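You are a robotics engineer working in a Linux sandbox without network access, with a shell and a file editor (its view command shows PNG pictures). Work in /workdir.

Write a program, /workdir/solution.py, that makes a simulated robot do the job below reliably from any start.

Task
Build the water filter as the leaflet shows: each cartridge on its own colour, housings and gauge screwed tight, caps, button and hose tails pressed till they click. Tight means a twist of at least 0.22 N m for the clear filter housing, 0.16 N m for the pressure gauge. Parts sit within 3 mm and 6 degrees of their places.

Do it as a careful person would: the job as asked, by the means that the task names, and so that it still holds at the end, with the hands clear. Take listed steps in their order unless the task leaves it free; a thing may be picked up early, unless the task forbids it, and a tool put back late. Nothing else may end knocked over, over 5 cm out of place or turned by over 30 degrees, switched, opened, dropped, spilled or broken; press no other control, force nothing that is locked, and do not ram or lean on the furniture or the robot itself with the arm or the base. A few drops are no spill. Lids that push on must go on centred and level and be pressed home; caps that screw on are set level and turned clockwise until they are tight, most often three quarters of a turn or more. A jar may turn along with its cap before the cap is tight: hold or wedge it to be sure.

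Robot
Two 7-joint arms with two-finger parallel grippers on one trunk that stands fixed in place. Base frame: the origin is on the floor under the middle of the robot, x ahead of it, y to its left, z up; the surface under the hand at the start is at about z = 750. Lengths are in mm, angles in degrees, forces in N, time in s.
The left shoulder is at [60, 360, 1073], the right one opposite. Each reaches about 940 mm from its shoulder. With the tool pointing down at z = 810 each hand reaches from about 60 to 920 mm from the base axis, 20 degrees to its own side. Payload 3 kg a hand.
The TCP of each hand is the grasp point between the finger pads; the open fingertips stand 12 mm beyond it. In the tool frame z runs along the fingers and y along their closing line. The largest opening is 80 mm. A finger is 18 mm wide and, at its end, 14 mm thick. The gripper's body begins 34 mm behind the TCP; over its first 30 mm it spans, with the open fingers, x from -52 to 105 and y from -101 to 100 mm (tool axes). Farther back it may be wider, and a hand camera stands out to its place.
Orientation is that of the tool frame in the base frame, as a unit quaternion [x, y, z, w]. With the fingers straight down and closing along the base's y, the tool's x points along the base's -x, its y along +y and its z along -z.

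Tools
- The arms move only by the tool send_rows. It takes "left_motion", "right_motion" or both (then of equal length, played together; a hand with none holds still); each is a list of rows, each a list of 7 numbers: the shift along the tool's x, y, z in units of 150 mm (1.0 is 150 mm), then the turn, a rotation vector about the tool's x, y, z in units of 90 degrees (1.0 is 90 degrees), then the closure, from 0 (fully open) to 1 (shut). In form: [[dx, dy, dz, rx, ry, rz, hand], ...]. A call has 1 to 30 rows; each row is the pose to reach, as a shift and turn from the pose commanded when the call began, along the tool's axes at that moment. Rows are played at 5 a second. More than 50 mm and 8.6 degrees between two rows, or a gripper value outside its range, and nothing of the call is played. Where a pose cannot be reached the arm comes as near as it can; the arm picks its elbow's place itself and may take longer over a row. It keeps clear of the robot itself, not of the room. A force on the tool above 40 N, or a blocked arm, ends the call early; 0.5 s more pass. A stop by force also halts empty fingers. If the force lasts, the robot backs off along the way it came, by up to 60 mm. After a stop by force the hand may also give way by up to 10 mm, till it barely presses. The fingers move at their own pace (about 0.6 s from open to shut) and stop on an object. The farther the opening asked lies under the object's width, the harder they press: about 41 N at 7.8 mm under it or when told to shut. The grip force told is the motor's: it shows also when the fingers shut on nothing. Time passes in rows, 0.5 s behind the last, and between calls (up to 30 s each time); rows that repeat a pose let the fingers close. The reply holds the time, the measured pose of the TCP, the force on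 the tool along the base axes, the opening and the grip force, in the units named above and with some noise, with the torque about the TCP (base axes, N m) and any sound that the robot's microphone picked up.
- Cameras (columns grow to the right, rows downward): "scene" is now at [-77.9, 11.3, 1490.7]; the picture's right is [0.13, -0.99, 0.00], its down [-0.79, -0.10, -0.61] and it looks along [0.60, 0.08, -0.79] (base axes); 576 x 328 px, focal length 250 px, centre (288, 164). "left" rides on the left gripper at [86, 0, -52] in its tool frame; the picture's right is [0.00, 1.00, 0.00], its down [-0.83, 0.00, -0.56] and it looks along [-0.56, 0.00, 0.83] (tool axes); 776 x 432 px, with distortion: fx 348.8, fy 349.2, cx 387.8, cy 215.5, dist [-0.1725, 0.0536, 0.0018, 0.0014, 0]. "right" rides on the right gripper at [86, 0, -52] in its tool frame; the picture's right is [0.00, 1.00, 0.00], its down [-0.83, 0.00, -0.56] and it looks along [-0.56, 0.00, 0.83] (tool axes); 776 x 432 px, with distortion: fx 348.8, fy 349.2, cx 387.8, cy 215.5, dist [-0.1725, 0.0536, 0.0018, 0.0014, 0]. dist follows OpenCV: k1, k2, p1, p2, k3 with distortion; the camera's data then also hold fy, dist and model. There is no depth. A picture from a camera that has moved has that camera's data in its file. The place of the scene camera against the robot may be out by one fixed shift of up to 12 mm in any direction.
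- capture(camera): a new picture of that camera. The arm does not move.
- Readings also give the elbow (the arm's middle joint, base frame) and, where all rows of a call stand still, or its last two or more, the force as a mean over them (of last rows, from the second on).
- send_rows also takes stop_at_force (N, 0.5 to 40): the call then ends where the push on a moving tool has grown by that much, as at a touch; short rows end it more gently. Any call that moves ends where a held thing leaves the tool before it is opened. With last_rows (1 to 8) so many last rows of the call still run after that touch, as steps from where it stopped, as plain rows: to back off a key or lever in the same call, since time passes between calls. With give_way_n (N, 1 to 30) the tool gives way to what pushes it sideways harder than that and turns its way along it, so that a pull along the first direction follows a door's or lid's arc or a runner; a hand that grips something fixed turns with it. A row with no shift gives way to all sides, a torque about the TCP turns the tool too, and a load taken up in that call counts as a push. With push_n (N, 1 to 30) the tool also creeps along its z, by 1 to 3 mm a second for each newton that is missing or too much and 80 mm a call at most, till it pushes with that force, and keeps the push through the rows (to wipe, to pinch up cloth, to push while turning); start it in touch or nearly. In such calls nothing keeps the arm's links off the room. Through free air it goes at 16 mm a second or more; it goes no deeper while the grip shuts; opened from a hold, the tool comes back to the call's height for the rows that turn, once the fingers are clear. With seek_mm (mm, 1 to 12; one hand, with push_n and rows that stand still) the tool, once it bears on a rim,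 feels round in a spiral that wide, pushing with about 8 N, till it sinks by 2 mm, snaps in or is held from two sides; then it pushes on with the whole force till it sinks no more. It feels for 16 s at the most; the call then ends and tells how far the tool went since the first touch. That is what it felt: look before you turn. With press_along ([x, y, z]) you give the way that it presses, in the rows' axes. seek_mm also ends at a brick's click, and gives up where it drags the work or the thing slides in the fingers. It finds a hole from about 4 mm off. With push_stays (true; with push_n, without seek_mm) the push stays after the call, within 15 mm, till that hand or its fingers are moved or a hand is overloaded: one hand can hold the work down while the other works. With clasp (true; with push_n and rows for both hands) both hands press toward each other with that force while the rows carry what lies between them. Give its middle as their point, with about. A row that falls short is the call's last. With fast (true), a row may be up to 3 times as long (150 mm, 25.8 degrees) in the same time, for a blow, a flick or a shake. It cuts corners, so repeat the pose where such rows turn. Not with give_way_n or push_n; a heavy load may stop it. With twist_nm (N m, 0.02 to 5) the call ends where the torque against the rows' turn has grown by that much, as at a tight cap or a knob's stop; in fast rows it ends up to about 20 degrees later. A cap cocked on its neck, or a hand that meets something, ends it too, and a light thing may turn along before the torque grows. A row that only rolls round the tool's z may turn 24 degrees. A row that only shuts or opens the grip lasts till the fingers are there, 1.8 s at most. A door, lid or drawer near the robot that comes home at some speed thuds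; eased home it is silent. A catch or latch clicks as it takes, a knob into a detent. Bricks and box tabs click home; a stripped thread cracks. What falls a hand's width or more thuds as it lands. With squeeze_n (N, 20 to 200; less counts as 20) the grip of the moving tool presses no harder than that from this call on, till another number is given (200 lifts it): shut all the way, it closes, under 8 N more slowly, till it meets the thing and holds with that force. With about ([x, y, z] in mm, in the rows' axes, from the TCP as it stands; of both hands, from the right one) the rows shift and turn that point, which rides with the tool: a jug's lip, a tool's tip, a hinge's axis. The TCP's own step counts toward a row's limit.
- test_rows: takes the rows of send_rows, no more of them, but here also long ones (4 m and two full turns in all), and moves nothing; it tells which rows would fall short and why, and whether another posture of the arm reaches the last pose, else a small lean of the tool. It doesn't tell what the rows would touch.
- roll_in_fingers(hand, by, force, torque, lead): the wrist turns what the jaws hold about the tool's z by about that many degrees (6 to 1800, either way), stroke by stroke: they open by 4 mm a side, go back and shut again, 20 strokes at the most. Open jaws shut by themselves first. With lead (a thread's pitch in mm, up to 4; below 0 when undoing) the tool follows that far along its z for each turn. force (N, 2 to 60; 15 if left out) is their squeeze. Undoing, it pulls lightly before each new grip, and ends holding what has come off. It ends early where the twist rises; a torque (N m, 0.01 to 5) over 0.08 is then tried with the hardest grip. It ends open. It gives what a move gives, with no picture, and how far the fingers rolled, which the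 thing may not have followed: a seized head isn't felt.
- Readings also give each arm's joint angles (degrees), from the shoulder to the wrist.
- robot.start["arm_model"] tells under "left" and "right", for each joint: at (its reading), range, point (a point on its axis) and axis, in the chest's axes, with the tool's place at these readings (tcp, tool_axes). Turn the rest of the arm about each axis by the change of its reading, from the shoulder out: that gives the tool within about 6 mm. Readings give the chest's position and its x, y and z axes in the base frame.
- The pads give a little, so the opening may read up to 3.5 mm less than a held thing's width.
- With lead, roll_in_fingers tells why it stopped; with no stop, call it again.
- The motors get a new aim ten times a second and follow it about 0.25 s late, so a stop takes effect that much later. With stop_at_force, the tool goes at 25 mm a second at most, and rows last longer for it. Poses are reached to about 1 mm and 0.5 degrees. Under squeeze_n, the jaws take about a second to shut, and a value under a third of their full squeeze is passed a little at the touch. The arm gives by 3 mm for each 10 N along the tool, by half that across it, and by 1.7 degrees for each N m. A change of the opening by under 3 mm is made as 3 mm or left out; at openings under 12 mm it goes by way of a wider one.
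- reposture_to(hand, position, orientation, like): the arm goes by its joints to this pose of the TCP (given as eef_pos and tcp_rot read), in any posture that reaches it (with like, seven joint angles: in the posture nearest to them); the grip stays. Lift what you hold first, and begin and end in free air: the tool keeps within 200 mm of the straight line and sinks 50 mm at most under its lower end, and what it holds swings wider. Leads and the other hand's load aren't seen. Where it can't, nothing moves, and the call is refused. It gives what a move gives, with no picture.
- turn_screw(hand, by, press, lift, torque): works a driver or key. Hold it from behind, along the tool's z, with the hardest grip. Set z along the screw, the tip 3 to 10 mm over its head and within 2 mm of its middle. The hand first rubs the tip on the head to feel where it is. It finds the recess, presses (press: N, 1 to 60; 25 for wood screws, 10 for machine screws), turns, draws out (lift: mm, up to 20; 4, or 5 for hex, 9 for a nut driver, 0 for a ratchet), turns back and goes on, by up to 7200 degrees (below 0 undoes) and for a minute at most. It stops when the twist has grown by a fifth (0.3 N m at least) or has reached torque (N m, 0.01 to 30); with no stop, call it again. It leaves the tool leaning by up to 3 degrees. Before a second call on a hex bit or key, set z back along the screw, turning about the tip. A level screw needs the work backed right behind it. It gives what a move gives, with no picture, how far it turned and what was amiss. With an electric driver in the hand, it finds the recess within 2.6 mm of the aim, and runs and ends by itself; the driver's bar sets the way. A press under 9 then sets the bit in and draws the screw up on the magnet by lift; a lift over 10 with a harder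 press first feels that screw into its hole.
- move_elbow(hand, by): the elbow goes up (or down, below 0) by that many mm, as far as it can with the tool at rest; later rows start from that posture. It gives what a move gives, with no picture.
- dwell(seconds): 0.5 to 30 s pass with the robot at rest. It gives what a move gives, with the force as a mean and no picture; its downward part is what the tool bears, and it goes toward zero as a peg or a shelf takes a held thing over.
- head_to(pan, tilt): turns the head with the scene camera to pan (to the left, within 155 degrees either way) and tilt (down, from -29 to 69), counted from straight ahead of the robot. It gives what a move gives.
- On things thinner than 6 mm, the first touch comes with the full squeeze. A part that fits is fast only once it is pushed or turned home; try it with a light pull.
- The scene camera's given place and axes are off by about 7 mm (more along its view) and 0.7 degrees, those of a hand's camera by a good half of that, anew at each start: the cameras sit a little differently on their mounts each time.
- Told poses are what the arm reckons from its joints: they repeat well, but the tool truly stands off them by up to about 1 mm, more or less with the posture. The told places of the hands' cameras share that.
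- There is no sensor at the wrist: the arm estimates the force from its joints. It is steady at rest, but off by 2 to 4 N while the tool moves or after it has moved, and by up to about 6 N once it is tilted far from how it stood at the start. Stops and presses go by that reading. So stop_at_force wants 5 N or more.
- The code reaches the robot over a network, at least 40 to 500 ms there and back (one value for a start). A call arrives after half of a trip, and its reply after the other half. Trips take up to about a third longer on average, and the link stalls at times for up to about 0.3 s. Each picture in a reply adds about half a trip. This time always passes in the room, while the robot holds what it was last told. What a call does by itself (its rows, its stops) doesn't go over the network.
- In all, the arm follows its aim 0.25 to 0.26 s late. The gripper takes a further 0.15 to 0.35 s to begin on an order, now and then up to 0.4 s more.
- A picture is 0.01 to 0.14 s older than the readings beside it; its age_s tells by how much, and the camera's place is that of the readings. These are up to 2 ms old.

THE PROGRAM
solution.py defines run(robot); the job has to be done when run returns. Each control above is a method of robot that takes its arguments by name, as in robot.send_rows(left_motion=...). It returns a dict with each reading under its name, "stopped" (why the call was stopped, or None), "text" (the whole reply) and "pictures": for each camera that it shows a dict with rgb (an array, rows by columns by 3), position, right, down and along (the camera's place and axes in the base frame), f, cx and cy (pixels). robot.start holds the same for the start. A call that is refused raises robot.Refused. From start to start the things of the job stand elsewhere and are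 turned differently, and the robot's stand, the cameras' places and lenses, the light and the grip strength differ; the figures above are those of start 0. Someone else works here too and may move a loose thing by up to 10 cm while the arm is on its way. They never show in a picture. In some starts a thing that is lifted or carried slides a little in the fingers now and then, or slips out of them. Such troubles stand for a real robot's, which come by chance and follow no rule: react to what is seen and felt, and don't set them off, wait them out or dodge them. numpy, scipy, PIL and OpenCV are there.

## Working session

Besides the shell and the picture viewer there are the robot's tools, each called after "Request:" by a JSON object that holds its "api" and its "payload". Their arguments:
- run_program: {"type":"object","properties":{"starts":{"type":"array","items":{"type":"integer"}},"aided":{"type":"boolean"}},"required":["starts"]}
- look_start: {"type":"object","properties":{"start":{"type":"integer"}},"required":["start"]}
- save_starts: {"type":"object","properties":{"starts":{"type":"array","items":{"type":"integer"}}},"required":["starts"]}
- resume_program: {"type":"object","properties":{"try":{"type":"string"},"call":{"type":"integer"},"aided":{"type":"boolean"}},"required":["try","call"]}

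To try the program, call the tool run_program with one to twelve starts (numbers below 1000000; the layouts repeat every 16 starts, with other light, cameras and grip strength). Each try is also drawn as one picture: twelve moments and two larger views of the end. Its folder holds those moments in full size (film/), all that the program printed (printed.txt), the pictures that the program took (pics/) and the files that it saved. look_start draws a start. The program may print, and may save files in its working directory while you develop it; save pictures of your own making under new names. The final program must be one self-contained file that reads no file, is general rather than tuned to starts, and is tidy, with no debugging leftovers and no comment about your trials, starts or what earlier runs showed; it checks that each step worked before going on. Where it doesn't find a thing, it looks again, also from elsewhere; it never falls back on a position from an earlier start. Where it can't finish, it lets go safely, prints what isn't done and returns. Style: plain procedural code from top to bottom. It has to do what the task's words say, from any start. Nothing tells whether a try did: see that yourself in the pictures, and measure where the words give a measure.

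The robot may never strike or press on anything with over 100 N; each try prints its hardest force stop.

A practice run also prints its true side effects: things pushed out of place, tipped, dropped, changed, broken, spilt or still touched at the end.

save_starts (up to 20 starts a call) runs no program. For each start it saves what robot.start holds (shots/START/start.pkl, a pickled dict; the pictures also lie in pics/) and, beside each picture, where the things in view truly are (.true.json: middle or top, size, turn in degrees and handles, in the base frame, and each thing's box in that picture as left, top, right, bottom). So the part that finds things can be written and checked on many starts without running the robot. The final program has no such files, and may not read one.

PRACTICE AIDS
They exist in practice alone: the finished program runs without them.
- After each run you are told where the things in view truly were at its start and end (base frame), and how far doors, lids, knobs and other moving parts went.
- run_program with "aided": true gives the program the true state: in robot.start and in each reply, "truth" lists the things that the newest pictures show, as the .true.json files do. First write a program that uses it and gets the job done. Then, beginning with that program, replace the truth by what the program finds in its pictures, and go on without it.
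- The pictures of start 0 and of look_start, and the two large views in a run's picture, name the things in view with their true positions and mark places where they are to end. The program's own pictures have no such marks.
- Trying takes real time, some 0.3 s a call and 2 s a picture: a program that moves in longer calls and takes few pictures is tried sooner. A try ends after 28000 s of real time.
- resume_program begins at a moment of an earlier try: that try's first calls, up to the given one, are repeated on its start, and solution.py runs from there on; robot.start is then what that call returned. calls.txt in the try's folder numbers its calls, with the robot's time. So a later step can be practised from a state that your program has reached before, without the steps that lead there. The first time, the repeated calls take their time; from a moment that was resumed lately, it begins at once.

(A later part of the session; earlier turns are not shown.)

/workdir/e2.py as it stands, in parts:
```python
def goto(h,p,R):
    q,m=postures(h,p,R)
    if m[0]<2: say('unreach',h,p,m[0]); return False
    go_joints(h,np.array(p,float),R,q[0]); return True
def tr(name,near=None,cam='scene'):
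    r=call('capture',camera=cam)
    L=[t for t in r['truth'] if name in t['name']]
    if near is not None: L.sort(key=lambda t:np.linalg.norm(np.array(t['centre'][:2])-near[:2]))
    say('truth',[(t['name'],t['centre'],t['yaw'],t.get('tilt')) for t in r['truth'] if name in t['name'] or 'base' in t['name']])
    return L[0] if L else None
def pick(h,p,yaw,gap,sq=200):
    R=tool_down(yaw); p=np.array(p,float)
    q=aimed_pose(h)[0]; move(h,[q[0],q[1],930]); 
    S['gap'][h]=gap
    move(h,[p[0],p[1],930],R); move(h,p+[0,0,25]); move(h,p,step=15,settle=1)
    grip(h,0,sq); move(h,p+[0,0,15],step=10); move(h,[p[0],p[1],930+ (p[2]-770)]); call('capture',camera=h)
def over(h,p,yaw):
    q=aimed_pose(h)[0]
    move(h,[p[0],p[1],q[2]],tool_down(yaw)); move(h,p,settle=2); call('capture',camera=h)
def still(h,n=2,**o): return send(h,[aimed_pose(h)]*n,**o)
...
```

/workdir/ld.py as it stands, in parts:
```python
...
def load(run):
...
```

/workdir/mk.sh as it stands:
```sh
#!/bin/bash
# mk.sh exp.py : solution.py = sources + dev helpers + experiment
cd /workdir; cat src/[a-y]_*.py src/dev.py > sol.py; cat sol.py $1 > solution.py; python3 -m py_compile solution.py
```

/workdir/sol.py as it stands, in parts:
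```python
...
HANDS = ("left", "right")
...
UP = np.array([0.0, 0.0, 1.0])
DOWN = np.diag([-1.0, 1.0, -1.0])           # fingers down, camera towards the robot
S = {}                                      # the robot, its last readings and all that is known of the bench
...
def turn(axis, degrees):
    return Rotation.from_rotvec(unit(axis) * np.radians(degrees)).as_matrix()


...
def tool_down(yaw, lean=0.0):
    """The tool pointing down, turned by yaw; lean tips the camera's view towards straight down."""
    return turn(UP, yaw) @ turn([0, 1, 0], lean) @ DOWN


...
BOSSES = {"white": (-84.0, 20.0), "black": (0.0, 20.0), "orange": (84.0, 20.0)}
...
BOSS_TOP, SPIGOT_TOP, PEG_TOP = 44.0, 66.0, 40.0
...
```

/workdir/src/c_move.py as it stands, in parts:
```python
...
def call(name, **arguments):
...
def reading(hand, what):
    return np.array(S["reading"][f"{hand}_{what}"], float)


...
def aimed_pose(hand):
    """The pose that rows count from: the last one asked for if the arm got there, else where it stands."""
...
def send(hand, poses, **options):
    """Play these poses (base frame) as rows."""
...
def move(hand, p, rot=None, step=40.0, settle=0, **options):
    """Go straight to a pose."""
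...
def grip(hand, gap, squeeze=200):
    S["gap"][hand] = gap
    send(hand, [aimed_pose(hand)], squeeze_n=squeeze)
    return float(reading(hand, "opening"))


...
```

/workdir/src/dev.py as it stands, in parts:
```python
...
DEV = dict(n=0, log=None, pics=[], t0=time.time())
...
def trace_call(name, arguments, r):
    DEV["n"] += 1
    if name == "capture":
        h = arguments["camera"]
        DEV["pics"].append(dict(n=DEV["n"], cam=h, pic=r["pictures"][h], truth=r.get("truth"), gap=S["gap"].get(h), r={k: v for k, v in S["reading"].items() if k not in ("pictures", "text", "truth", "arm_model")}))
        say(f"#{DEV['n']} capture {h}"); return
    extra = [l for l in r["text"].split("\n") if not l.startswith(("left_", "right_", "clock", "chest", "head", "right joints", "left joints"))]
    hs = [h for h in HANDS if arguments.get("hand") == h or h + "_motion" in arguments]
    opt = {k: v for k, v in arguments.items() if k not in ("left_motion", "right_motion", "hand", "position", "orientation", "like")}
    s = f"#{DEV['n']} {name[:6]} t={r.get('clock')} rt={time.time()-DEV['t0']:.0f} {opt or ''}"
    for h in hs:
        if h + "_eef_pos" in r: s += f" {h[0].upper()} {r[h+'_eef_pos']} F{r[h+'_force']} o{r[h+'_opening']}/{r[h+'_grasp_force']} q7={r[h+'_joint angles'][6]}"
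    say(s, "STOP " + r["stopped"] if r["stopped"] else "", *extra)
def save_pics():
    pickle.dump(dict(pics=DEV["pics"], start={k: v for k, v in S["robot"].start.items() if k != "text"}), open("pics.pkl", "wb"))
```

```bash
cd /workdir && cut -c1-330 runs/007_start5/log.txt | grep -v "^#[0-9]* capture" | grep -E "truth|push|STOP|roll|stop_at|squeeze|click|[a-z]{4} [a-z]{2}" 
```

```text
#7 send_r t=10.9 rt=7 {'squeeze_n': 200} R [330.1, -6.1, 770.9] F[-1.0, 0.5, 0.9] o18.7/29.5 q7=59.2 
#14 send_r t=20.5 rt=19 {'push_n': 15, 'seek_mm': 4} R [447.9, 0.9, 801.4] F[-1.1, 0.0, 1.7] o18.7/29.7 q7=33.1 STOP stopped in row 2 (right hand): it sank and bears again, or is held from two sides; the commanded pose is now the measured one the right tool went since the first touch: [-0.7, -0.4, -5.8] stopped in row 2 (right h
#16 send_r t=22.5 rt=23 {'push_n': 28} R [447.9, 1.1, 800.5] F[-8.3, -7.5, 26.6] o18.7/29.8 q7=33.1 
truth [('blue filter base', [481.0, 51.0, 790.0], -78.0, 0), ('yellow air vent button', [448.0, 0.0, 796.0], 125.0, 1)]
#18 send_r t=24.5 rt=28 {'stop_at_force': 6} R [447.9, 1.1, 800.5] F[-5.8, -4.9, 17.5] o18.7/29.6 q7=33.1 
#19 send_r t=26.1 rt=30 {'squeeze_n': 200} R [447.4, 0.4, 800.5] F[0.0, -0.3, -0.6] o39.6/0.1 q7=33.1 STOP stopped in row 1 (right hand): the force on the tool passed its limit at 40 N (the readings are from after the stop); the commanded pose is now the measured one heard: snap stops so far: 1, the hardest at 40 N stopped in ro
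#20 send_r t=27.4 rt=31  R [447.5, 0.4, 880.9] F[-0.3, -0.4, -1.9] o39.6/0.1 q7=32.0  stops so far: 1, the hardest at 40 N
truth [('blue filter base', [481.0, 51.0, 790.0], -78.0, 0), ('yellow air vent button', [448.0, 0.0, 796.0], 125.0, 0)]
#22 send_r t=28.8 rt=33  R [447.0, 0.4, 930.6] F[-0.2, 0.5, -1.6] o39.6/0.0 q7=31.5  stops so far: 1, the hardest at 40 N
#23 send_r t=30.4 rt=34  R [380.1, -150.7, 930.6] F[-0.8, 0.4, -0.7] o59.8/0.0 q7=32.9  stops so far: 1, the hardest at 40 N
#24 send_r t=31.9 rt=35  R [380.3, -151.1, 807.7] F[-0.8, 0.0, 0.7] o59.8/0.1 q7=34.1  stops so far: 1, the hardest at 40 N
#25 send_r t=33.2 rt=35  R [380.6, -151.1, 782.8] F[-0.3, -0.5, -1.5] o59.8/0.1 q7=34.7  stops so far: 1, the hardest at 40 N
#26 send_r t=35.0 rt=37 {'squeeze_n': 200} R [380.5, -151.2, 782.8] F[-0.3, -0.6, -1.5] o37.2/29.6 q7=34.7  stops so far: 1, the hardest at 40 N
#27 send_r t=36.1 rt=39  R [379.9, -150.5, 797.0] F[0.1, 0.2, -1.0] o37.2/30.4 q7=34.5  stops so far: 1, the hardest at 40 N
#28 send_r t=37.6 rt=40  R [379.7, -150.9, 941.8] F[-0.4, 0.0, -1.1] o37.2/29.6 q7=33.2  stops so far: 1, the hardest at 40 N
#30 send_r t=39.8 rt=43  R [431.1, 83.8, 942.6] F[-0.4, -0.2, -1.2] o37.2/30.2 q7=40.1  stops so far: 1, the hardest at 40 N
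#31 send_r t=41.4 rt=44  R [431.5, 83.9, 825.1] F[-0.5, -0.6, -1.0] o37.2/30.1 q7=42.8  stops so far: 1, the hardest at 40 N
#33 send_r t=59.4 rt=74 {'push_n': 8, 'seek_mm': 4} R [424.2, 80.2, 817.6] F[-2.1, -2.5, 10.1] o37.2/29.7 q7=43.4  the right tool went since the first touch: [-6.4, -4.0, -0.2] stops so far: 1, the hardest at 40 N
truth [('blue filter base', [476.0, 49.0, 790.0], -75.0, 0), ('pressure gauge', [424.0, 79.0, 807.0], 97.0, 0)]
#35 roll_i t=114.6 rt=130 {'by': 720, 'force': 25, 'torque': 0.22, 'lead': 2} R [422.8, 79.6, 815.5] F[-0.2, -0.1, -1.1] o57.1/0.0 q7=35.5  stops so far: 1, the hardest at 40 N fingers rolled: 720.0 strokes: 6
truth [('blue filter base', [475.0, 49.0, 790.0], -75.0, 0), ('pressure gauge', [423.0, 79.0, 805.0], 97.0, 0)]
#37 send_r t=116.3 rt=133 {'squeeze_n': 200} R [422.8, 79.6, 815.6] F[-0.1, 0.0, -1.0] o60.2/0.0 q7=35.5  stops so far: 1, the hardest at 40 N
#38 send_r t=117.5 rt=133  R [422.3, 79.4, 895.4] F[-0.3, 0.2, -0.6] o60.2/0.1 q7=36.7  stops so far: 1, the hardest at 40 N
truth [('blue filter base', [475.0, 49.0, 790.0], -75.0, 0), ('pressure gauge', [423.0, 79.0, 805.0], 97.0, 0)]
#40 send_r t=118.7 rt=135  R [422.7, 79.8, 930.7] F[-0.5, -0.9, -0.9] o60.2/0.1 q7=37.1  stops so far: 1, the hardest at 40 N
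#41 send_r t=121.4 rt=137  R [445.8, -290.4, 928.8] F[0.2, 0.3, -0.6] o75.1/0.1 q7=16.5  stops so far: 1, the hardest at 40 N
#42 send_r t=122.9 rt=138  R [445.4, -289.5, 802.5] F[0.6, 0.7, 0.5] o75.1/0.0 q7=-2.6  stops so far: 1, the hardest at 40 N
#43 send_r t=124.2 rt=139  R [446.1, -289.5, 777.6] F[0.5, 0.3, -0.4] o75.1/0.0 q7=-7.1  stops so far: 1, the hardest at 40 N
#44 send_r t=126.3 rt=140 {'squeeze_n': 20} R [446.1, -289.3, 778.1] F[0.2, 0.2, -0.5] o54.7/19.8 q7=-7.2  stops so far: 1, the hardest at 40 N
#45 send_r t=127.5 rt=141  R [445.6, -289.1, 792.9] F[-0.5, -0.8, -0.8] o34.6/0.0 q7=-4.4 STOP stopped in row 2 (right hand): the held thing left the tool; the commanded pose is now the measured one stops so far: 1, the hardest at 40 N stopped in row 2 (right hand): the held thing left the tool; the commanded pose is now the mea
#46 send_r t=129.0 rt=143  R [444.8, -290.4, 938.9] F[0.5, -0.2, -1.9] o0.2/0.1 q7=17.6  stops so far: 1, the hardest at 40 N
#48 send_r t=132.2 rt=146  R [518.4, -27.7, 939.0] F[-0.5, 0.5, -1.2] o0.2/0.0 q7=21.4  stops so far: 1, the hardest at 40 N
#49 send_r t=133.8 rt=147  R [518.6, -27.6, 836.3] F[-2.2, -1.9, 3.6] o0.0/0.2 q7=17.8 STOP stopped in row 5 (right hand): the force on the tool passed its limit at 41 N (the readings are from after the stop); the commanded pose is now the measured one stops so far: 2, the hardest at 41 N stopped in row 5 (right hand): the force
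#51 send_r t=135.3 rt=151 {'stop_at_force': 8} R [518.5, -27.8, 836.3] F[-0.5, -0.9, 0.8] o0.0/0.1 q7=17.9 STOP stopped in row 3 (right hand): the force on the tool changed by as much as was asked; the commanded pose now lies on the row's line, as far along as the tool got stops so far: 2, the hardest at 41 N stopped in row 3 (r
truth [('blue filter base', [475.0, 49.0, 790.0], -75.0, 0), ('red sealing ring', [353.0, -289.0, 772.0], -90.0, 0), ('red sealing ring', [444.0, -291.0, 772.0], -91.0, 0), ('red sealing ring', [537.0, -290.0, 772.0], -90.0, 0)]
#53 send_r t=138.3 rt=154 {'squeeze_n': 200} R [518.4, -26.7, 836.4] F[-0.6, -0.7, -0.8] o70.3/0.0 q7=18.0  stops so far: 2, the hardest at 41 N
#54 send_r t=139.6 rt=155  R [518.2, -26.2, 916.4] F[-0.3, -0.1, -1.2] o70.3/0.1 q7=20.5  stops so far: 2, the hardest at 41 N
truth [('blue filter base', [475.0, 49.0, 790.0], -75.0, 0), ('red sealing ring', [353.0, -289.0, 772.0], -90.0, 0), ('red sealing ring', [444.0, -291.0, 772.0], -91.0, 0), ('red sealing ring', [537.0, -290.0, 772.0], -90.0, 0)]
#56 repost t=143.1 rt=159  R [299.5, -519.8, 1119.9] F[-0.7, 0.6, -1.7] o70.3/0.1 q7=-32.6  stops so far: 2, the hardest at 41 N
#57 repost t=145.3 rt=160  L [499.6, 299.9, 1049.6] F[0.4, 0.6, 0.3] o79.9/0.0 q7=7.8  stops so far: 2, the hardest at 41 N
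#58 send_r t=146.8 rt=161  L [500.0, 300.3, 930.2] F[0.5, -0.4, 3.1] o79.9/0.1 q7=7.7  stops so far: 2, the hardest at 41 N
#59 send_r t=148.4 rt=162  L [565.3, 257.8, 929.6] F[0.9, 0.4, 0.9] o60.0/0.0 q7=11.8  stops so far: 2, the hardest at 41 N
#60 send_r t=149.5 rt=162  L [564.8, 257.5, 870.7] F[1.5, 0.1, 0.5] o60.0/0.1 q7=12.3  stops so far: 2, the hardest at 41 N
#61 send_r t=150.8 rt=163  L [565.3, 257.8, 845.4] F[2.0, 0.2, 0.1] o60.0/0.1 q7=12.5  stops so far: 2, the hardest at 41 N
#62 send_r t=152.0 rt=164 {'squeeze_n': 200} L [565.3, 257.8, 845.4] F[2.0, 0.2, 0.0] o32.4/29.7 q7=12.5  stops so far: 2, the hardest at 41 N
#63 send_r t=153.1 rt=165  L [564.7, 258.1, 860.0] F[1.7, -0.6, -0.8] o32.4/29.8 q7=12.3  stops so far: 2, the hardest at 41 N
#64 send_r t=154.6 rt=167  L [564.5, 258.4, 1005.3] F[0.6, 0.5, -0.2] o32.4/29.5 q7=11.4  stops so far: 2, the hardest at 41 N
#66 send_r t=156.8 rt=170  L [499.7, 54.8, 1004.9] F[2.5, 1.8, -0.4] o32.4/29.2 q7=47.1  stops so far: 2, the hardest at 41 N
#67 send_r t=158.4 rt=172  L [500.3, 55.5, 913.6] F[0.5, -0.3, 0.8] o32.4/30.8 q7=49.4  stops so far: 2, the hardest at 41 N
#69 send_r t=163.7 rt=181 {'push_n': 12, 'seek_mm': 4} L [497.2, 54.6, 891.3] F[1.2, 0.4, 2.4] o32.4/29.7 q7=50.2 STOP stopped in row 2 (left hand): it sank and bears again, or is held from two sides; the commanded pose is now the measured one the left tool went since the first touch: [-3.5, -0.6, -19.8] stops so far: 2, the har
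truth [('blue filter base', [475.0, 49.0, 790.0], -75.0, 0), ('black carbon cartridge', [497.0, 55.0, 857.0], 5.0, 1)]
#71 send_r t=165.7 rt=186 {'push_n': 25} L [497.5, 54.3, 891.1] F[-5.8, 4.8, 24.5] o32.4/29.9 q7=50.7  stops so far: 2, the hardest at 41 N
truth [('blue filter base', [475.0, 49.0, 790.0], -75.0, 0), ('black carbon cartridge', [497.0, 54.0, 857.0], 5.0, 1)]
#73 send_r t=167.7 rt=190 {'squeeze_n': 200} L [497.4, 54.4, 891.1] F[-0.6, -1.6, -0.1] o60.2/0.1 q7=50.7  stops so far: 2, the hardest at 41 N
#74 send_r t=169.0 rt=191  L [496.9, 54.3, 960.9] F[0.3, -1.4, -0.4] o60.2/0.0 q7=48.0  stops so far: 2, the hardest at 41 N
truth [('blue filter base', [475.0, 49.0, 790.0], -75.0, 0), ('black carbon cartridge', [496.0, 54.0, 856.0], 5.0, 0)]
#76 repost t=172.2 rt=194  L [300.0, 519.9, 1119.7] F[1.7, -0.3, 1.6] o60.2/0.1 q7=-32.9  stops so far: 2, the hardest at 41 N
#77 repost t=174.7 rt=195  R [400.5, -200.0, 1000.0] F[-1.3, -0.6, -1.3] o70.3/0.0 q7=25.0  stops so far: 2, the hardest at 41 N
#78 send_r t=175.8 rt=196  R [399.8, -200.0, 930.6] F[-1.1, -0.3, 0.2] o70.3/0.1 q7=24.8  stops so far: 2, the hardest at 41 N
#79 send_r t=177.1 rt=197  R [467.7, -148.9, 929.8] F[-1.7, -0.6, 0.4] o50.4/0.1 q7=27.4  stops so far: 2, the hardest at 41 N
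#80 send_r t=178.6 rt=198  R [467.3, -149.1, 797.1] F[-1.1, -0.6, -0.5] o50.4/0.1 q7=29.3  stops so far: 2, the hardest at 41 N
#81 send_r t=179.9 rt=199  R [466.7, -149.6, 770.4] F[-1.5, 0.1, 0.3] o50.4/0.1 q7=29.7  stops so far: 2, the hardest at 41 N
#82 send_r t=181.6 rt=200 {'squeeze_n': 200} R [466.8, -149.5, 770.5] F[-1.6, -0.3, 0.4] o0.0/23.3 q7=29.7  stops so far: 2, the hardest at 41 N
#83 send_r t=182.7 rt=201  R [467.2, -149.6, 785.8] F[0.3, -0.8, -0.9] o0.0/23.3 q7=29.5  stops so far: 2, the hardest at 41 N
#84 send_r t=184.1 rt=202  R [467.4, -149.1, 931.0] F[0.1, -0.1, -1.3] o0.0/23.3 q7=27.3  stops so far: 2, the hardest at 41 N
#86 send_r t=185.5 rt=204  R [467.1, -149.4, 971.0] F[-0.1, 0.0, -1.3] o0.0/22.7 q7=26.9  stops so far: 2, the hardest at 41 N
#87 send_r t=187.4 rt=205  R [501.0, 55.5, 971.2] F[-0.9, 0.3, -0.1] o0.0/23.2 q7=34.2  stops so far: 2, the hardest at 41 N
#88 send_r t=188.9 rt=206  R [500.6, 55.2, 923.7] F[-0.6, 1.1, -0.9] o0.0/23.3 q7=35.2  stops so far: 2, the hardest at 41 N
#90 send_r t=206.5 rt=233 {'push_n': 15, 'seek_mm': 4} R [501.9, 56.2, 922.4] F[-1.4, -0.9, 7.8] o0.0/22.9 q7=35.8  the right tool went since the first touch: [0.5, 0.3, -0.1] stops so far: 2, the hardest at 41 N
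truth [('blue filter base', [475.0, 49.0, 790.0], -75.0, 0), ('green end cap', [329.0, -134.0, 764.0], -172.0, 0), ('green end cap', [410.0, -120.0, 764.0], 158.0, 0), ('green end cap', [597.0, -200.0, 762.0], 163.0, 26)]
#92 send_r t=208.4 rt=239 {'push_n': 28} R [502.8, 57.3, 922.3] F[-5.4, -5.0, 28.7] o0.0/24.0 q7=35.3  stops so far: 2, the hardest at 41 N
truth [('blue filter base', [475.0, 49.0, 790.0], -75.0, 0), ('green end cap', [329.0, -134.0, 764.0], -172.0, 0), ('green end cap', [410.0, -120.0, 764.0], 158.0, 0), ('green end cap', [597.0, -200.0, 762.0], 163.0, 26)]
#94 send_r t=210.7 rt=244 {'squeeze_n': 200} R [503.1, 57.6, 922.0] F[-1.7, 0.0, -0.5] o60.2/0.0 q7=35.3  stops so far: 2, the hardest at 41 N
#95 send_r t=212.0 rt=244  R [502.3, 56.1, 988.0] F[-0.9, 0.2, -0.7] o60.2/0.0 q7=34.0  stops so far: 2, the hardest at 41 N
truth [('blue filter base', [475.0, 49.0, 790.0], -75.0, 0), ('green end cap', [329.0, -134.0, 764.0], -172.0, 0), ('green end cap', [410.0, -120.0, 764.0], 158.0, 0), ('green end cap', [597.0, -200.0, 762.0], 163.0, 26)]
```

View /workdir/runs/007_start5/film.png

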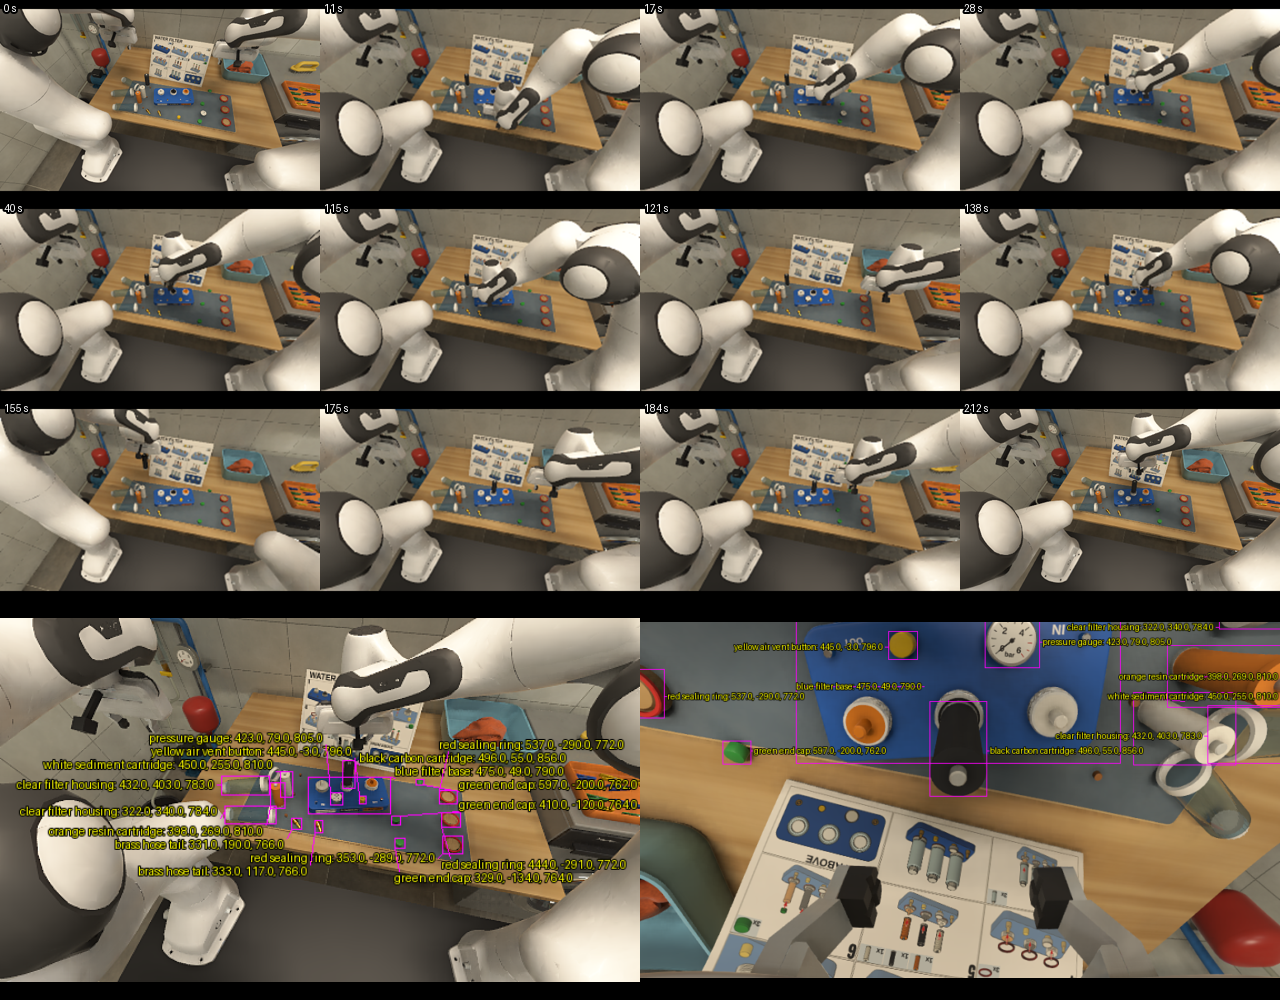

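```bash
cd /workdir
python3 - <<'E'
s=open('/workdir/src/dev.py').read()
s=s.replace('''("left_", "right_", "clock", "chest", "head", "right joints", "left joints"))]''','''("left_", "right_", "clock", "chest", "head", "right joints", "left joints", "stops so far", "stopped in row"))]''')
s=s.replace('''"STOP " + r["stopped"] if''','''"STOP " + r["stopped"].replace("the commanded pose", "cp").replace("the force on the tool", "F").replace(" (the readings are from after the stop)", "") if''')
s=s.replace(''' F{r[h+'_force']} o''',''' F{r[h+'_force']}{' T'+str(r[h+'_ft_torque']) if DEV.get('tq') else ''} o''')
open('/workdir/src/dev.py','w').write(s)
E
head -20 runs/007_start5/calls.txt | cut -c1-150
sed -n '1,/^def still/p' e2.py > e2h.py
cat >> e2h.py <<'E'
def rebegin(robot,lay,gaps):
    st=pickle.load(open(f'/workdir/shots/{lay}/start.pkl','rb'))
    S.update(robot=robot, reading=robot.start, aim={}, gap=dict(zip(HANDS,gaps)), fix={}, mount={},
             chest=np.array(st["chest position"], float),arms={hand: {k: np.array(v) for k, v in st["arm_model"][hand].items()} for hand in HANDS})
    DEV['tq']=1
def rel(h,dz,n,**o):
    p,R=aimed_pose(h); r=send(h,[(p+[0,0,dz*(i+1)/n],R) for i in range(n)],**o); S['aim'][h]=None; return r
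E
cat e2h.py > e3.py; cat >> e3.py <<'E'
def run(robot):
    rebegin(robot,5,(80,0)); h='right'
    rel(h,-16,8,stop_at_force=6); tr('button',cam=h)
    for f in (8,12,16,20,24,28,30):
        still(h,6,push_n=f)
    tr('button',cam=h)
    rel(h,9,3); still(h,3); rel(h,2,2); still(h,3); tr('button',cam=h)
    grip(h,40); rel(h,60,3); tr('button',cam=h)
    pick(h,[380,-151,782],0,60)
    over(h,[431.2,83.3,825],12)
    rel(h,-16,8,stop_at_force=6); tr('gauge',cam=h)
    for i in range(3):
        r=call('roll_in_fingers',hand=h,by=720,force=25,torque=0.22,lead=1); S['aim'][h]=None; tr('gauge',cam=h)
        if 'strokes: 6' not in r['text']: break
    grip(h,60); move(h,aimed_pose(h)[0]+[0,0,80]); tr('gauge',cam=h)
    R=turn([0,1,0],-12)@DOWN
    move(h,[480,-290,900],DOWN); S['gap'][h]=80; move(h,[470,-290,800],R); call('capture',camera=h)
    move(h,[400,-380,900],DOWN); move(h,[380,-380,800],tool_down(-90,-20)); call('capture',camera=h)
    pick(h,[445,-290,782],0,75,20); tr('ring',cam=h)
    save_pics()
E
./mk.sh e3.py
```

```text
1 2.2 s reposture_to
2 4.1 s reposture_to
3 5.2 s send_rows
4 6.6 s send_rows
5 8.1 s send_rows
6 9.4 s send_rows
7 10.9 s send_rows
8 11.9 s send_rows
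9 13.4 s send_rows
10 13.6 s capture
11 15.2 s send_rows
12 16.9 s send_rows
13 17.1 s capture
14 20.5 s send_rows
15 20.7 s capture
16 22.5 s send_rows
17 22.7 s capture
18 24.5 s send_rows
19 26.1 s send_rows
20 27.4 s send_rows
```

Request:
{"api": "resume_program", "payload": {"try": "007_start5", "call": 12, "aided": true}}

```text
start 5: the program ran to its end; ended at 204 s after 53 calls; force stops 1, the hardest at 40 N; side effects: none; picture: runs/008_start5/film.png
truly, at the start (base frame, mm): blue filter base middle [481.0, 51.0, 790.0], turned -78.0 degrees; red sealing ring middle [353.0, -289.0, 772.0], turned -90.0 degrees; white sediment cartridge middle [450.0, 255.0, 810.0], turned 104.0 degrees; red sealing ring middle [445.0, -290.0, 772.0], turned -90.0 degrees; black carbon cartridge middle [565.0, 258.0, 810.0], turned -7.0 degrees; red sealing ring middle [537.0, -290.0, 772.0], turned -90.0 degrees; orange resin cartridge middle [398.0, 268.0, 810.0], turned -13.0 degrees; brass hose tail middle [330.0, 189.0, 766.0], turned -82.0 degrees; brass hose tail middle [333.0, 117.0, 766.0], turned -98.0 degrees; yellow air vent button middle [330.0, -6.0, 766.0], turned 113.0 degrees; pressure gauge middle [380.0, -151.0, 772.0], turned 86.0 degrees; green end cap middle [329.0, -134.0, 764.0], turned -172.0 degrees; green end cap middle [467.0, -149.0, 764.0], turned 166.0 degrees; green end cap middle [597.0, -200.0, 762.0], turned 164.0 degrees; clear filter housing middle [322.0, 340.0, 784.0], turned 12.0 degrees; clear filter housing middle [431.0, 403.0, 783.0], turned 40.0 degrees
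truly, at the end (base frame, mm): blue filter base middle [480.0, 51.0, 790.0], turned -77.0 degrees; red sealing ring middle [353.0, -289.0, 772.0], turned -90.0 degrees; white sediment cartridge middle [450.0, 255.0, 810.0], turned 104.0 degrees; red sealing ring middle [445.0, -290.0, 772.0], turned -91.0 degrees; black carbon cartridge middle [565.0, 259.0, 810.0], turned -7.0 degrees; red sealing ring middle [537.0, -290.0, 772.0], turned -90.0 degrees; orange resin cartridge middle [398.0, 269.0, 810.0], turned -13.0 degrees; brass hose tail middle [331.0, 190.0, 766.0], turned -82.0 degrees; brass hose tail middle [333.0, 117.0, 766.0], turned -98.0 degrees; yellow air vent button middle [448.0, 0.0, 796.0], turned 125.0 degrees; pressure gauge middle [429.0, 83.0, 802.0], turned 104.0 degrees; green end cap middle [329.0, -134.0, 764.0], turned -172.0 degrees; green end cap middle [467.0, -149.0, 764.0], turned 166.0 degrees; green end cap middle [598.0, -200.0, 762.0], turned 163.0 degrees; clear filter housing middle [322.0, 340.0, 784.0], turned 12.0 degrees; clear filter housing middle [432.0, 403.0, 783.0], turned 40.0 degrees
```

```bash
cd /workdir && cut -c1-300 runs/008_start5/log.txt | grep -v "^#[0-9]* capture" | grep -E "truth|push|STOP|roll|stop_at|squeeze|heard|^#1?[0-9] " | sed "s/('blue filter base'/(base/"; ls runs/008_start5/pics/*.png | tail -5
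```

```text
#1 send_r t=18.9 rt=11 {'stop_at_force': 6} R [448.5, 1.5, 807.7] F[-0.5, -0.7, -0.5] T[-0.04, 0.13, -0.02] o18.7/30.0 q7=32.9 STOP stopped in row 6 (right hand): F changed by as much as was asked; cp now lies on the row's line, as far along as the tool got
truth [(base, [481.0, 51.0, 790.0], -78.0, 0), ('yellow air vent button', [449.0, 1.0, 804.0], 124.0, 0)]
#3 send_r t=21.0 rt=16 {'push_n': 8} R [448.4, 1.3, 801.1] F[-2.6, -1.7, 7.4] T[0.02, -0.06, 0.1] o18.7/29.7 q7=33.0 
#4 send_r t=22.9 rt=19 {'push_n': 12} R [448.0, 1.3, 800.5] F[-4.0, -3.8, 11.6] T[-0.09, 0.06, 0.07] o18.7/29.7 q7=33.1 
#5 send_r t=24.8 rt=23 {'push_n': 16} R [448.1, 1.4, 800.5] F[-7.2, -5.4, 15.9] T[-0.08, 0.05, 0.07] o18.7/29.7 q7=33.1 
#6 send_r t=26.7 rt=26 {'push_n': 20} R [448.1, 1.4, 800.5] F[-8.5, -7.0, 20.8] T[-0.12, 0.1, 0.07] o18.7/29.8 q7=33.1 
#7 send_r t=28.6 rt=30 {'push_n': 24} R [448.2, 1.5, 800.5] F[-7.4, -7.3, 24.8] T[-0.15, 0.14, 0.08] o18.7/30.3 q7=33.1 
#8 send_r t=30.5 rt=33 {'push_n': 28} R [448.3, 1.5, 800.5] F[-7.9, -7.8, 27.0] T[-0.18, 0.15, 0.07] o18.7/30.0 q7=33.1 
#9 send_r t=32.4 rt=36 {'push_n': 30} R [448.3, 1.6, 800.5] F[-8.7, -8.7, 29.6] T[-0.19, 0.16, 0.09] o18.7/30.3 q7=33.1 
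truth [(base, [481.0, 51.0, 790.0], -78.0, 0), ('yellow air vent button', [449.0, 1.0, 796.0], 125.0, 2)]
#11 send_r t=34.0 rt=39  R [448.4, 1.6, 800.5] F[-2.5, -2.3, 8.0] T[-0.09, 0.02, 0.09] o18.7/29.3 q7=33.1 
#12 send_r t=35.2 rt=42  R [448.4, 1.6, 800.5] F[-2.6, -2.5, 8.2] T[-0.08, 0.03, 0.09] o18.7/29.7 q7=33.1 
#13 send_r t=36.3 rt=43  R [448.4, 1.6, 800.5] F[-1.1, -1.2, 3.7] T[-0.05, 0.01, 0.07] o18.7/29.7 q7=33.1 
#14 send_r t=37.6 rt=45  R [448.4, 1.6, 800.5] F[-1.2, -1.1, 3.3] T[-0.05, 0.0, 0.09] o18.7/30.4 q7=33.1 
truth [(base, [481.0, 51.0, 790.0], -78.0, 0), ('yellow air vent button', [449.0, 1.0, 796.0], 125.0, 2)]
#16 send_r t=38.9 rt=49 {'squeeze_n': 200} R [448.4, 1.4, 800.5] F[0.0, 1.0, 0.4] T[-0.2, 0.12, 0.04] o39.6/0.0 q7=33.0 STOP stopped in row 1 (right hand): F passed its limit at 40 N; cp is now the measured one heard: snap
#17 send_r t=40.2 rt=50  R [448.5, 0.9, 861.0] F[0.5, 1.8, -0.6] T[-0.19, 0.12, -0.06] o39.8/0.0 q7=32.3 
truth [(base, [481.0, 51.0, 790.0], -78.0, 0), ('yellow air vent button', [449.0, 1.0, 796.0], 125.0, 0)]
#19 send_r t=41.6 rt=52  R [448.8, 1.6, 928.8] F[-0.1, -0.2, -1.0] T[-0.08, 0.11, -0.06] o39.8/0.0 q7=31.5 
#23 send_r t=47.8 rt=57 {'squeeze_n': 200} R [380.3, -151.0, 781.7] F[-1.3, -0.4, -0.2] T[0.02, -0.04, 0.08] o37.0/29.7 q7=34.6 
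#30 send_r t=57.9 rt=69 {'stop_at_force': 6} R [430.3, 84.1, 817.2] F[0.5, 0.2, -1.4] T[0.01, 0.08, 0.1] o37.0/29.7 q7=43.1 STOP stopped in row 6 (right hand): F changed by as much as was asked; cp now lies on the row's line, as far along as the tool got
truth [(base, [481.0, 51.0, 790.0], -78.0, 0), ('pressure gauge', [430.0, 83.0, 807.0], 98.0, 0)]
#32 roll_i t=112.6 rt=133 {'by': 720, 'force': 25, 'torque': 0.22, 'lead': 1} R [429.4, 84.0, 814.1] F[-0.9, 0.6, -0.1] T[-0.15, -0.08, -0.01] o56.2/0.0 q7=36.0  fingers rolled: 720.0 strokes: 6
truth [(base, [481.0, 51.0, 790.0], -78.0, 0), ('pressure gauge', [430.0, 83.0, 805.0], 97.0, 0)]
#34 roll_i t=176.9 rt=199 {'by': 720, 'force': 25, 'torque': 0.22, 'lead': 1} R [428.9, 84.0, 811.4] F[-1.6, -0.6, 0.1] T[-0.05, -0.16, -0.06] o57.4/0.1 q7=-26.5 STOP the twist at the wrist rose to the torque asked for fingers rolled: 683.0 strokes: 7 stopped: the twist at the wrist rose to the torq
truth [(base, [480.0, 51.0, 790.0], -77.0, 0), ('pressure gauge', [429.0, 83.0, 802.0], 104.0, 0)]
#36 send_r t=178.5 rt=201 {'squeeze_n': 200} R [428.9, 84.0, 811.4] F[-1.8, -0.5, 0.1] T[-0.05, -0.18, -0.06] o60.5/0.0 q7=-26.5 
truth [(base, [480.0, 51.0, 790.0], -77.0, 0), ('pressure gauge', [429.0, 83.0, 802.0], 104.0, 0)]
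#49 send_r t=201.0 rt=222 {'squeeze_n': 20} R [446.5, -289.6, 781.7] F[-0.4, -0.6, -1.1] T[0.05, 0.1, 0.04] o54.7/17.7 q7=-35.9 
#50 send_r t=202.0 rt=223  R [446.5, -289.9, 796.6] F[-0.8, 1.6, -1.0] T[-0.16, 0.04, -0.22] o42.7/0.0 q7=-32.7 STOP stopped in row 2 (right hand): the held thing left the tool; cp is now the measured one
truth [(base, [480.0, 51.0, 790.0], -77.0, 0), ('red sealing ring', [353.0, -289.0, 772.0], -90.0, 0), ('red sealing ring', [445.0, -290.0, 772.0], -91.0, 0), ('red sealing ring', [537.0, -290.0, 772.0], -90.0, 0)]
runs/008_start5/pics/062_right.png
runs/008_start5/pics/065_right.png
runs/008_start5/pics/069_right.png
runs/008_start5/pics/078_right.png
runs/008_start5/pics/079_right.png
```

```bash
cd /workdir && ls runs/008_start5/pics/*.png | wc -l; python3 - <<'E'
import pickle,cv2,numpy as np
d=pickle.load(open('runs/008_start5/pics.pkl','rb'))
P=d['pics'];print([(e['n'],e['cam']) for e in P])
ims=[cv2.resize(e['pic']['rgb'][::-1,::-1,::-1].copy(),None,fx=1.25,fy=1.25,interpolation=cv2.INTER_CUBIC) for e in P[-4:]]
cv2.imwrite('v/a.png',np.vstack([np.hstack(ims[:2]),np.hstack(ims[2:])]))
E
```

```text
14
[(2, 'right'), (10, 'right'), (15, 'right'), (18, 'right'), (26, 'right'), (29, 'right'), (31, 'right'), (33, 'right'), (35, 'right'), (38, 'right'), (41, 'right'), (44, 'right'), (52, 'right'), (53, 'right')]
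```

View /workdir/v/a.png

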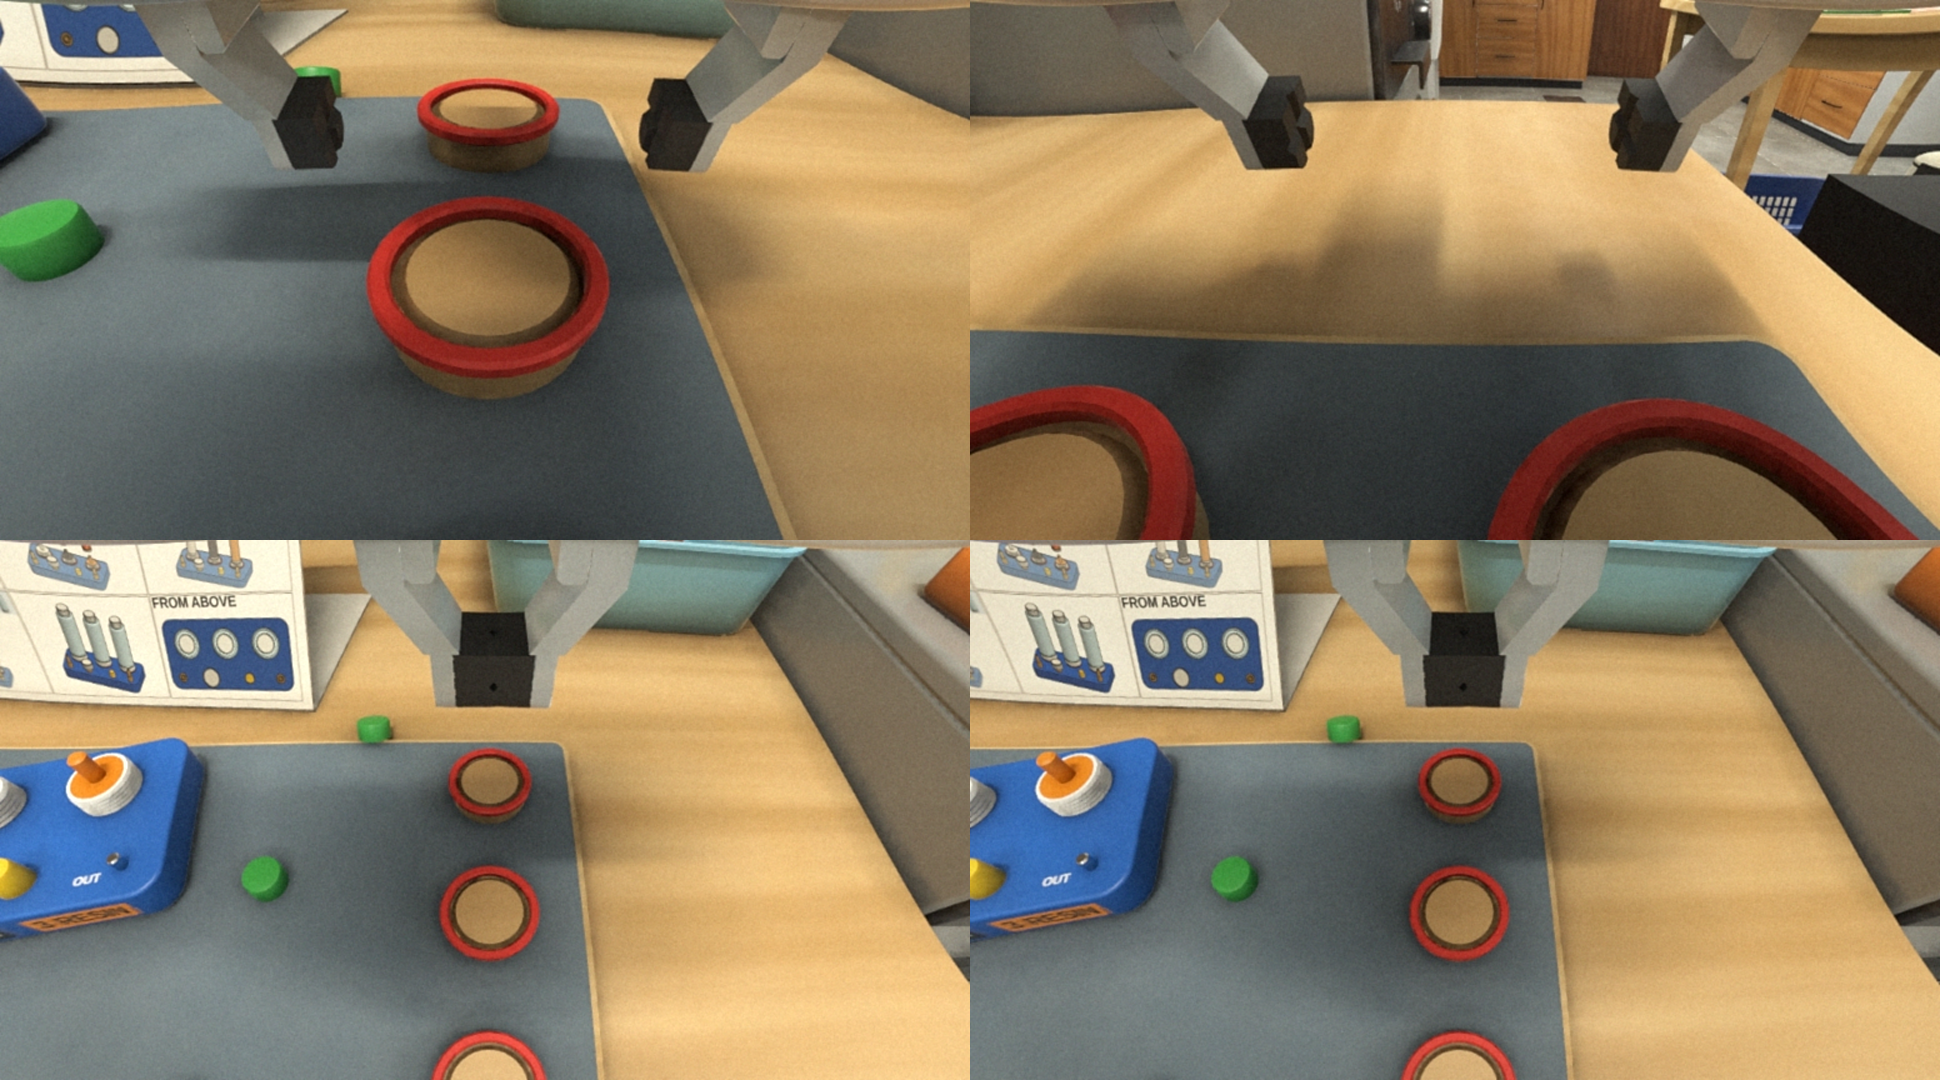

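```bash
cd /workdir && tail -5 runs/008_start5/calls.txt; cat e2h.py > e3.py; cat >> e3.py <<'E'
def run(robot):
    rebegin(robot,5,(80,0)); h='right'
    b=[t for t in call('capture',camera='scene')['truth'] if 'base' in t['name']][0]; Rb=turn(UP,b['yaw']); pb=np.array(b['centre'])-[0,0,33.]
    at=lambda xy,z: pb+Rb@[xy[0],xy[1],z]
    for (x,z,sq,col) in ((445,779,20,'orange'),(353,774,20,'black'),(537,779,200,'white')):
        pick(h,[x,-290,z],0,75,sq)
        if reading(h,'opening')<40: continue
        over(h,at(BOSSES[col],SPIGOT_TOP+15),12)
        rel(h,-45,15,stop_at_force=7); tr('ring',cam=h)
        grip(h,70); rel(h,80,3); tr('ring',cam=h)
    goto(h,[300,-520,1120],DOWN); h='left'; goto(h,[500,300,1050],DOWN)
    pick(h,[565,258,845],0,60)
    over(h,at(BOSSES['black'],SPIGOT_TOP+88+3),12)
    rel(h,-28,10,stop_at_force=7); tr('black',cam=h)
    still(h,5,push_n=12); tr('black',cam=h)
    grip(h,60); rel(h,80,3); tr('black',cam=h)
    goto(h,[300,520,1120],DOWN); h='right'; goto(h,[400,-200,1000],DOWN)
    c=tr('cap',np.array([467,-149]))['centre']
    pick(h,[c[0],c[1],774],0,50)
    rel(h,40,2)
    over(h,at(BOSSES['black'],46+106+17+3),12)
    rel(h,-14,7,stop_at_force=6); tr('cap',cam=h)
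    for f in (8,12,16,20,24,30):
        still(h,6,push_n=f)
    tr('cap',cam=h)
    rel(h,11,3); still(h,3); rel(h,2,2); still(h,3); tr('cap',cam=h)
    grip(h,40); rel(h,60,3); tr('cap',cam=h)
    save_pics()
E
./mk.sh e3.py
```

```text
61 201.0 s send_rows
62 202.0 s send_rows
63 203.5 s send_rows
64 203.7 s capture
65 204.0 s capture
```

Request:
{"api": "resume_program", "payload": {"try": "008_start5", "call": 65, "aided": true}}

```text
start 5: the program ran to its end; ended at 193 s after 77 calls; force stops 1, the hardest at 40 N; side effects: none; picture: runs/009_start5/film.png
truly, at the start (base frame, mm): blue filter base middle [481.0, 51.0, 790.0], turned -78.0 degrees; red sealing ring middle [353.0, -289.0, 772.0], turned -90.0 degrees; white sediment cartridge middle [450.0, 255.0, 810.0], turned 104.0 degrees; red sealing ring middle [445.0, -290.0, 772.0], turned -90.0 degrees; black carbon cartridge middle [565.0, 258.0, 810.0], turned -7.0 degrees; red sealing ring middle [537.0, -290.0, 772.0], turned -90.0 degrees; orange resin cartridge middle [398.0, 268.0, 810.0], turned -13.0 degrees; brass hose tail middle [330.0, 189.0, 766.0], turned -82.0 degrees; brass hose tail middle [333.0, 117.0, 766.0], turned -98.0 degrees; yellow air vent button middle [330.0, -6.0, 766.0], turned 113.0 degrees; pressure gauge middle [380.0, -151.0, 772.0], turned 86.0 degrees; green end cap middle [329.0, -134.0, 764.0], turned -172.0 degrees; green end cap middle [467.0, -149.0, 764.0], turned 166.0 degrees; green end cap middle [597.0, -200.0, 762.0], turned 164.0 degrees; clear filter housing middle [322.0, 340.0, 784.0], turned 12.0 degrees; clear filter housing middle [431.0, 403.0, 783.0], turned 40.0 degrees
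truly, at the end (base frame, mm): blue filter base middle [481.0, 51.0, 790.0], turned -78.0 degrees; red sealing ring middle [352.0, -290.0, 772.0], turned -91.0 degrees; white sediment cartridge middle [450.0, 255.0, 810.0], turned 104.0 degrees; red sealing ring middle [444.0, -288.0, 772.0], turned -93.0 degrees; black carbon cartridge middle [502.0, 56.0, 856.0], turned 5.0 degrees; red sealing ring middle [537.0, -291.0, 772.0], turned -90.0 degrees; orange resin cartridge middle [398.0, 269.0, 810.0], turned -13.0 degrees; brass hose tail middle [330.0, 190.0, 766.0], turned -82.0 degrees; brass hose tail middle [333.0, 117.0, 766.0], turned -98.0 degrees; yellow air vent button middle [448.0, 1.0, 796.0], turned 124.0 degrees; pressure gauge middle [380.0, -178.0, 777.0], turned 8.0 degrees; green end cap middle [328.0, -134.0, 764.0], turned -172.0 degrees; green end cap middle [502.0, 56.0, 909.0], turned 180.0 degrees; green end cap middle [597.0, -200.0, 762.0], turned 163.0 degrees; clear filter housing middle [322.0, 340.0, 784.0], turned 12.0 degrees; clear filter housing middle [432.0, 403.0, 783.0], turned 40.0 degrees
truly, parts that move: clothes peg jaw turns from 0 (shut) to 18 (open) degrees: -0 at the start, -0 to -0 on the way, -0 at the end
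```

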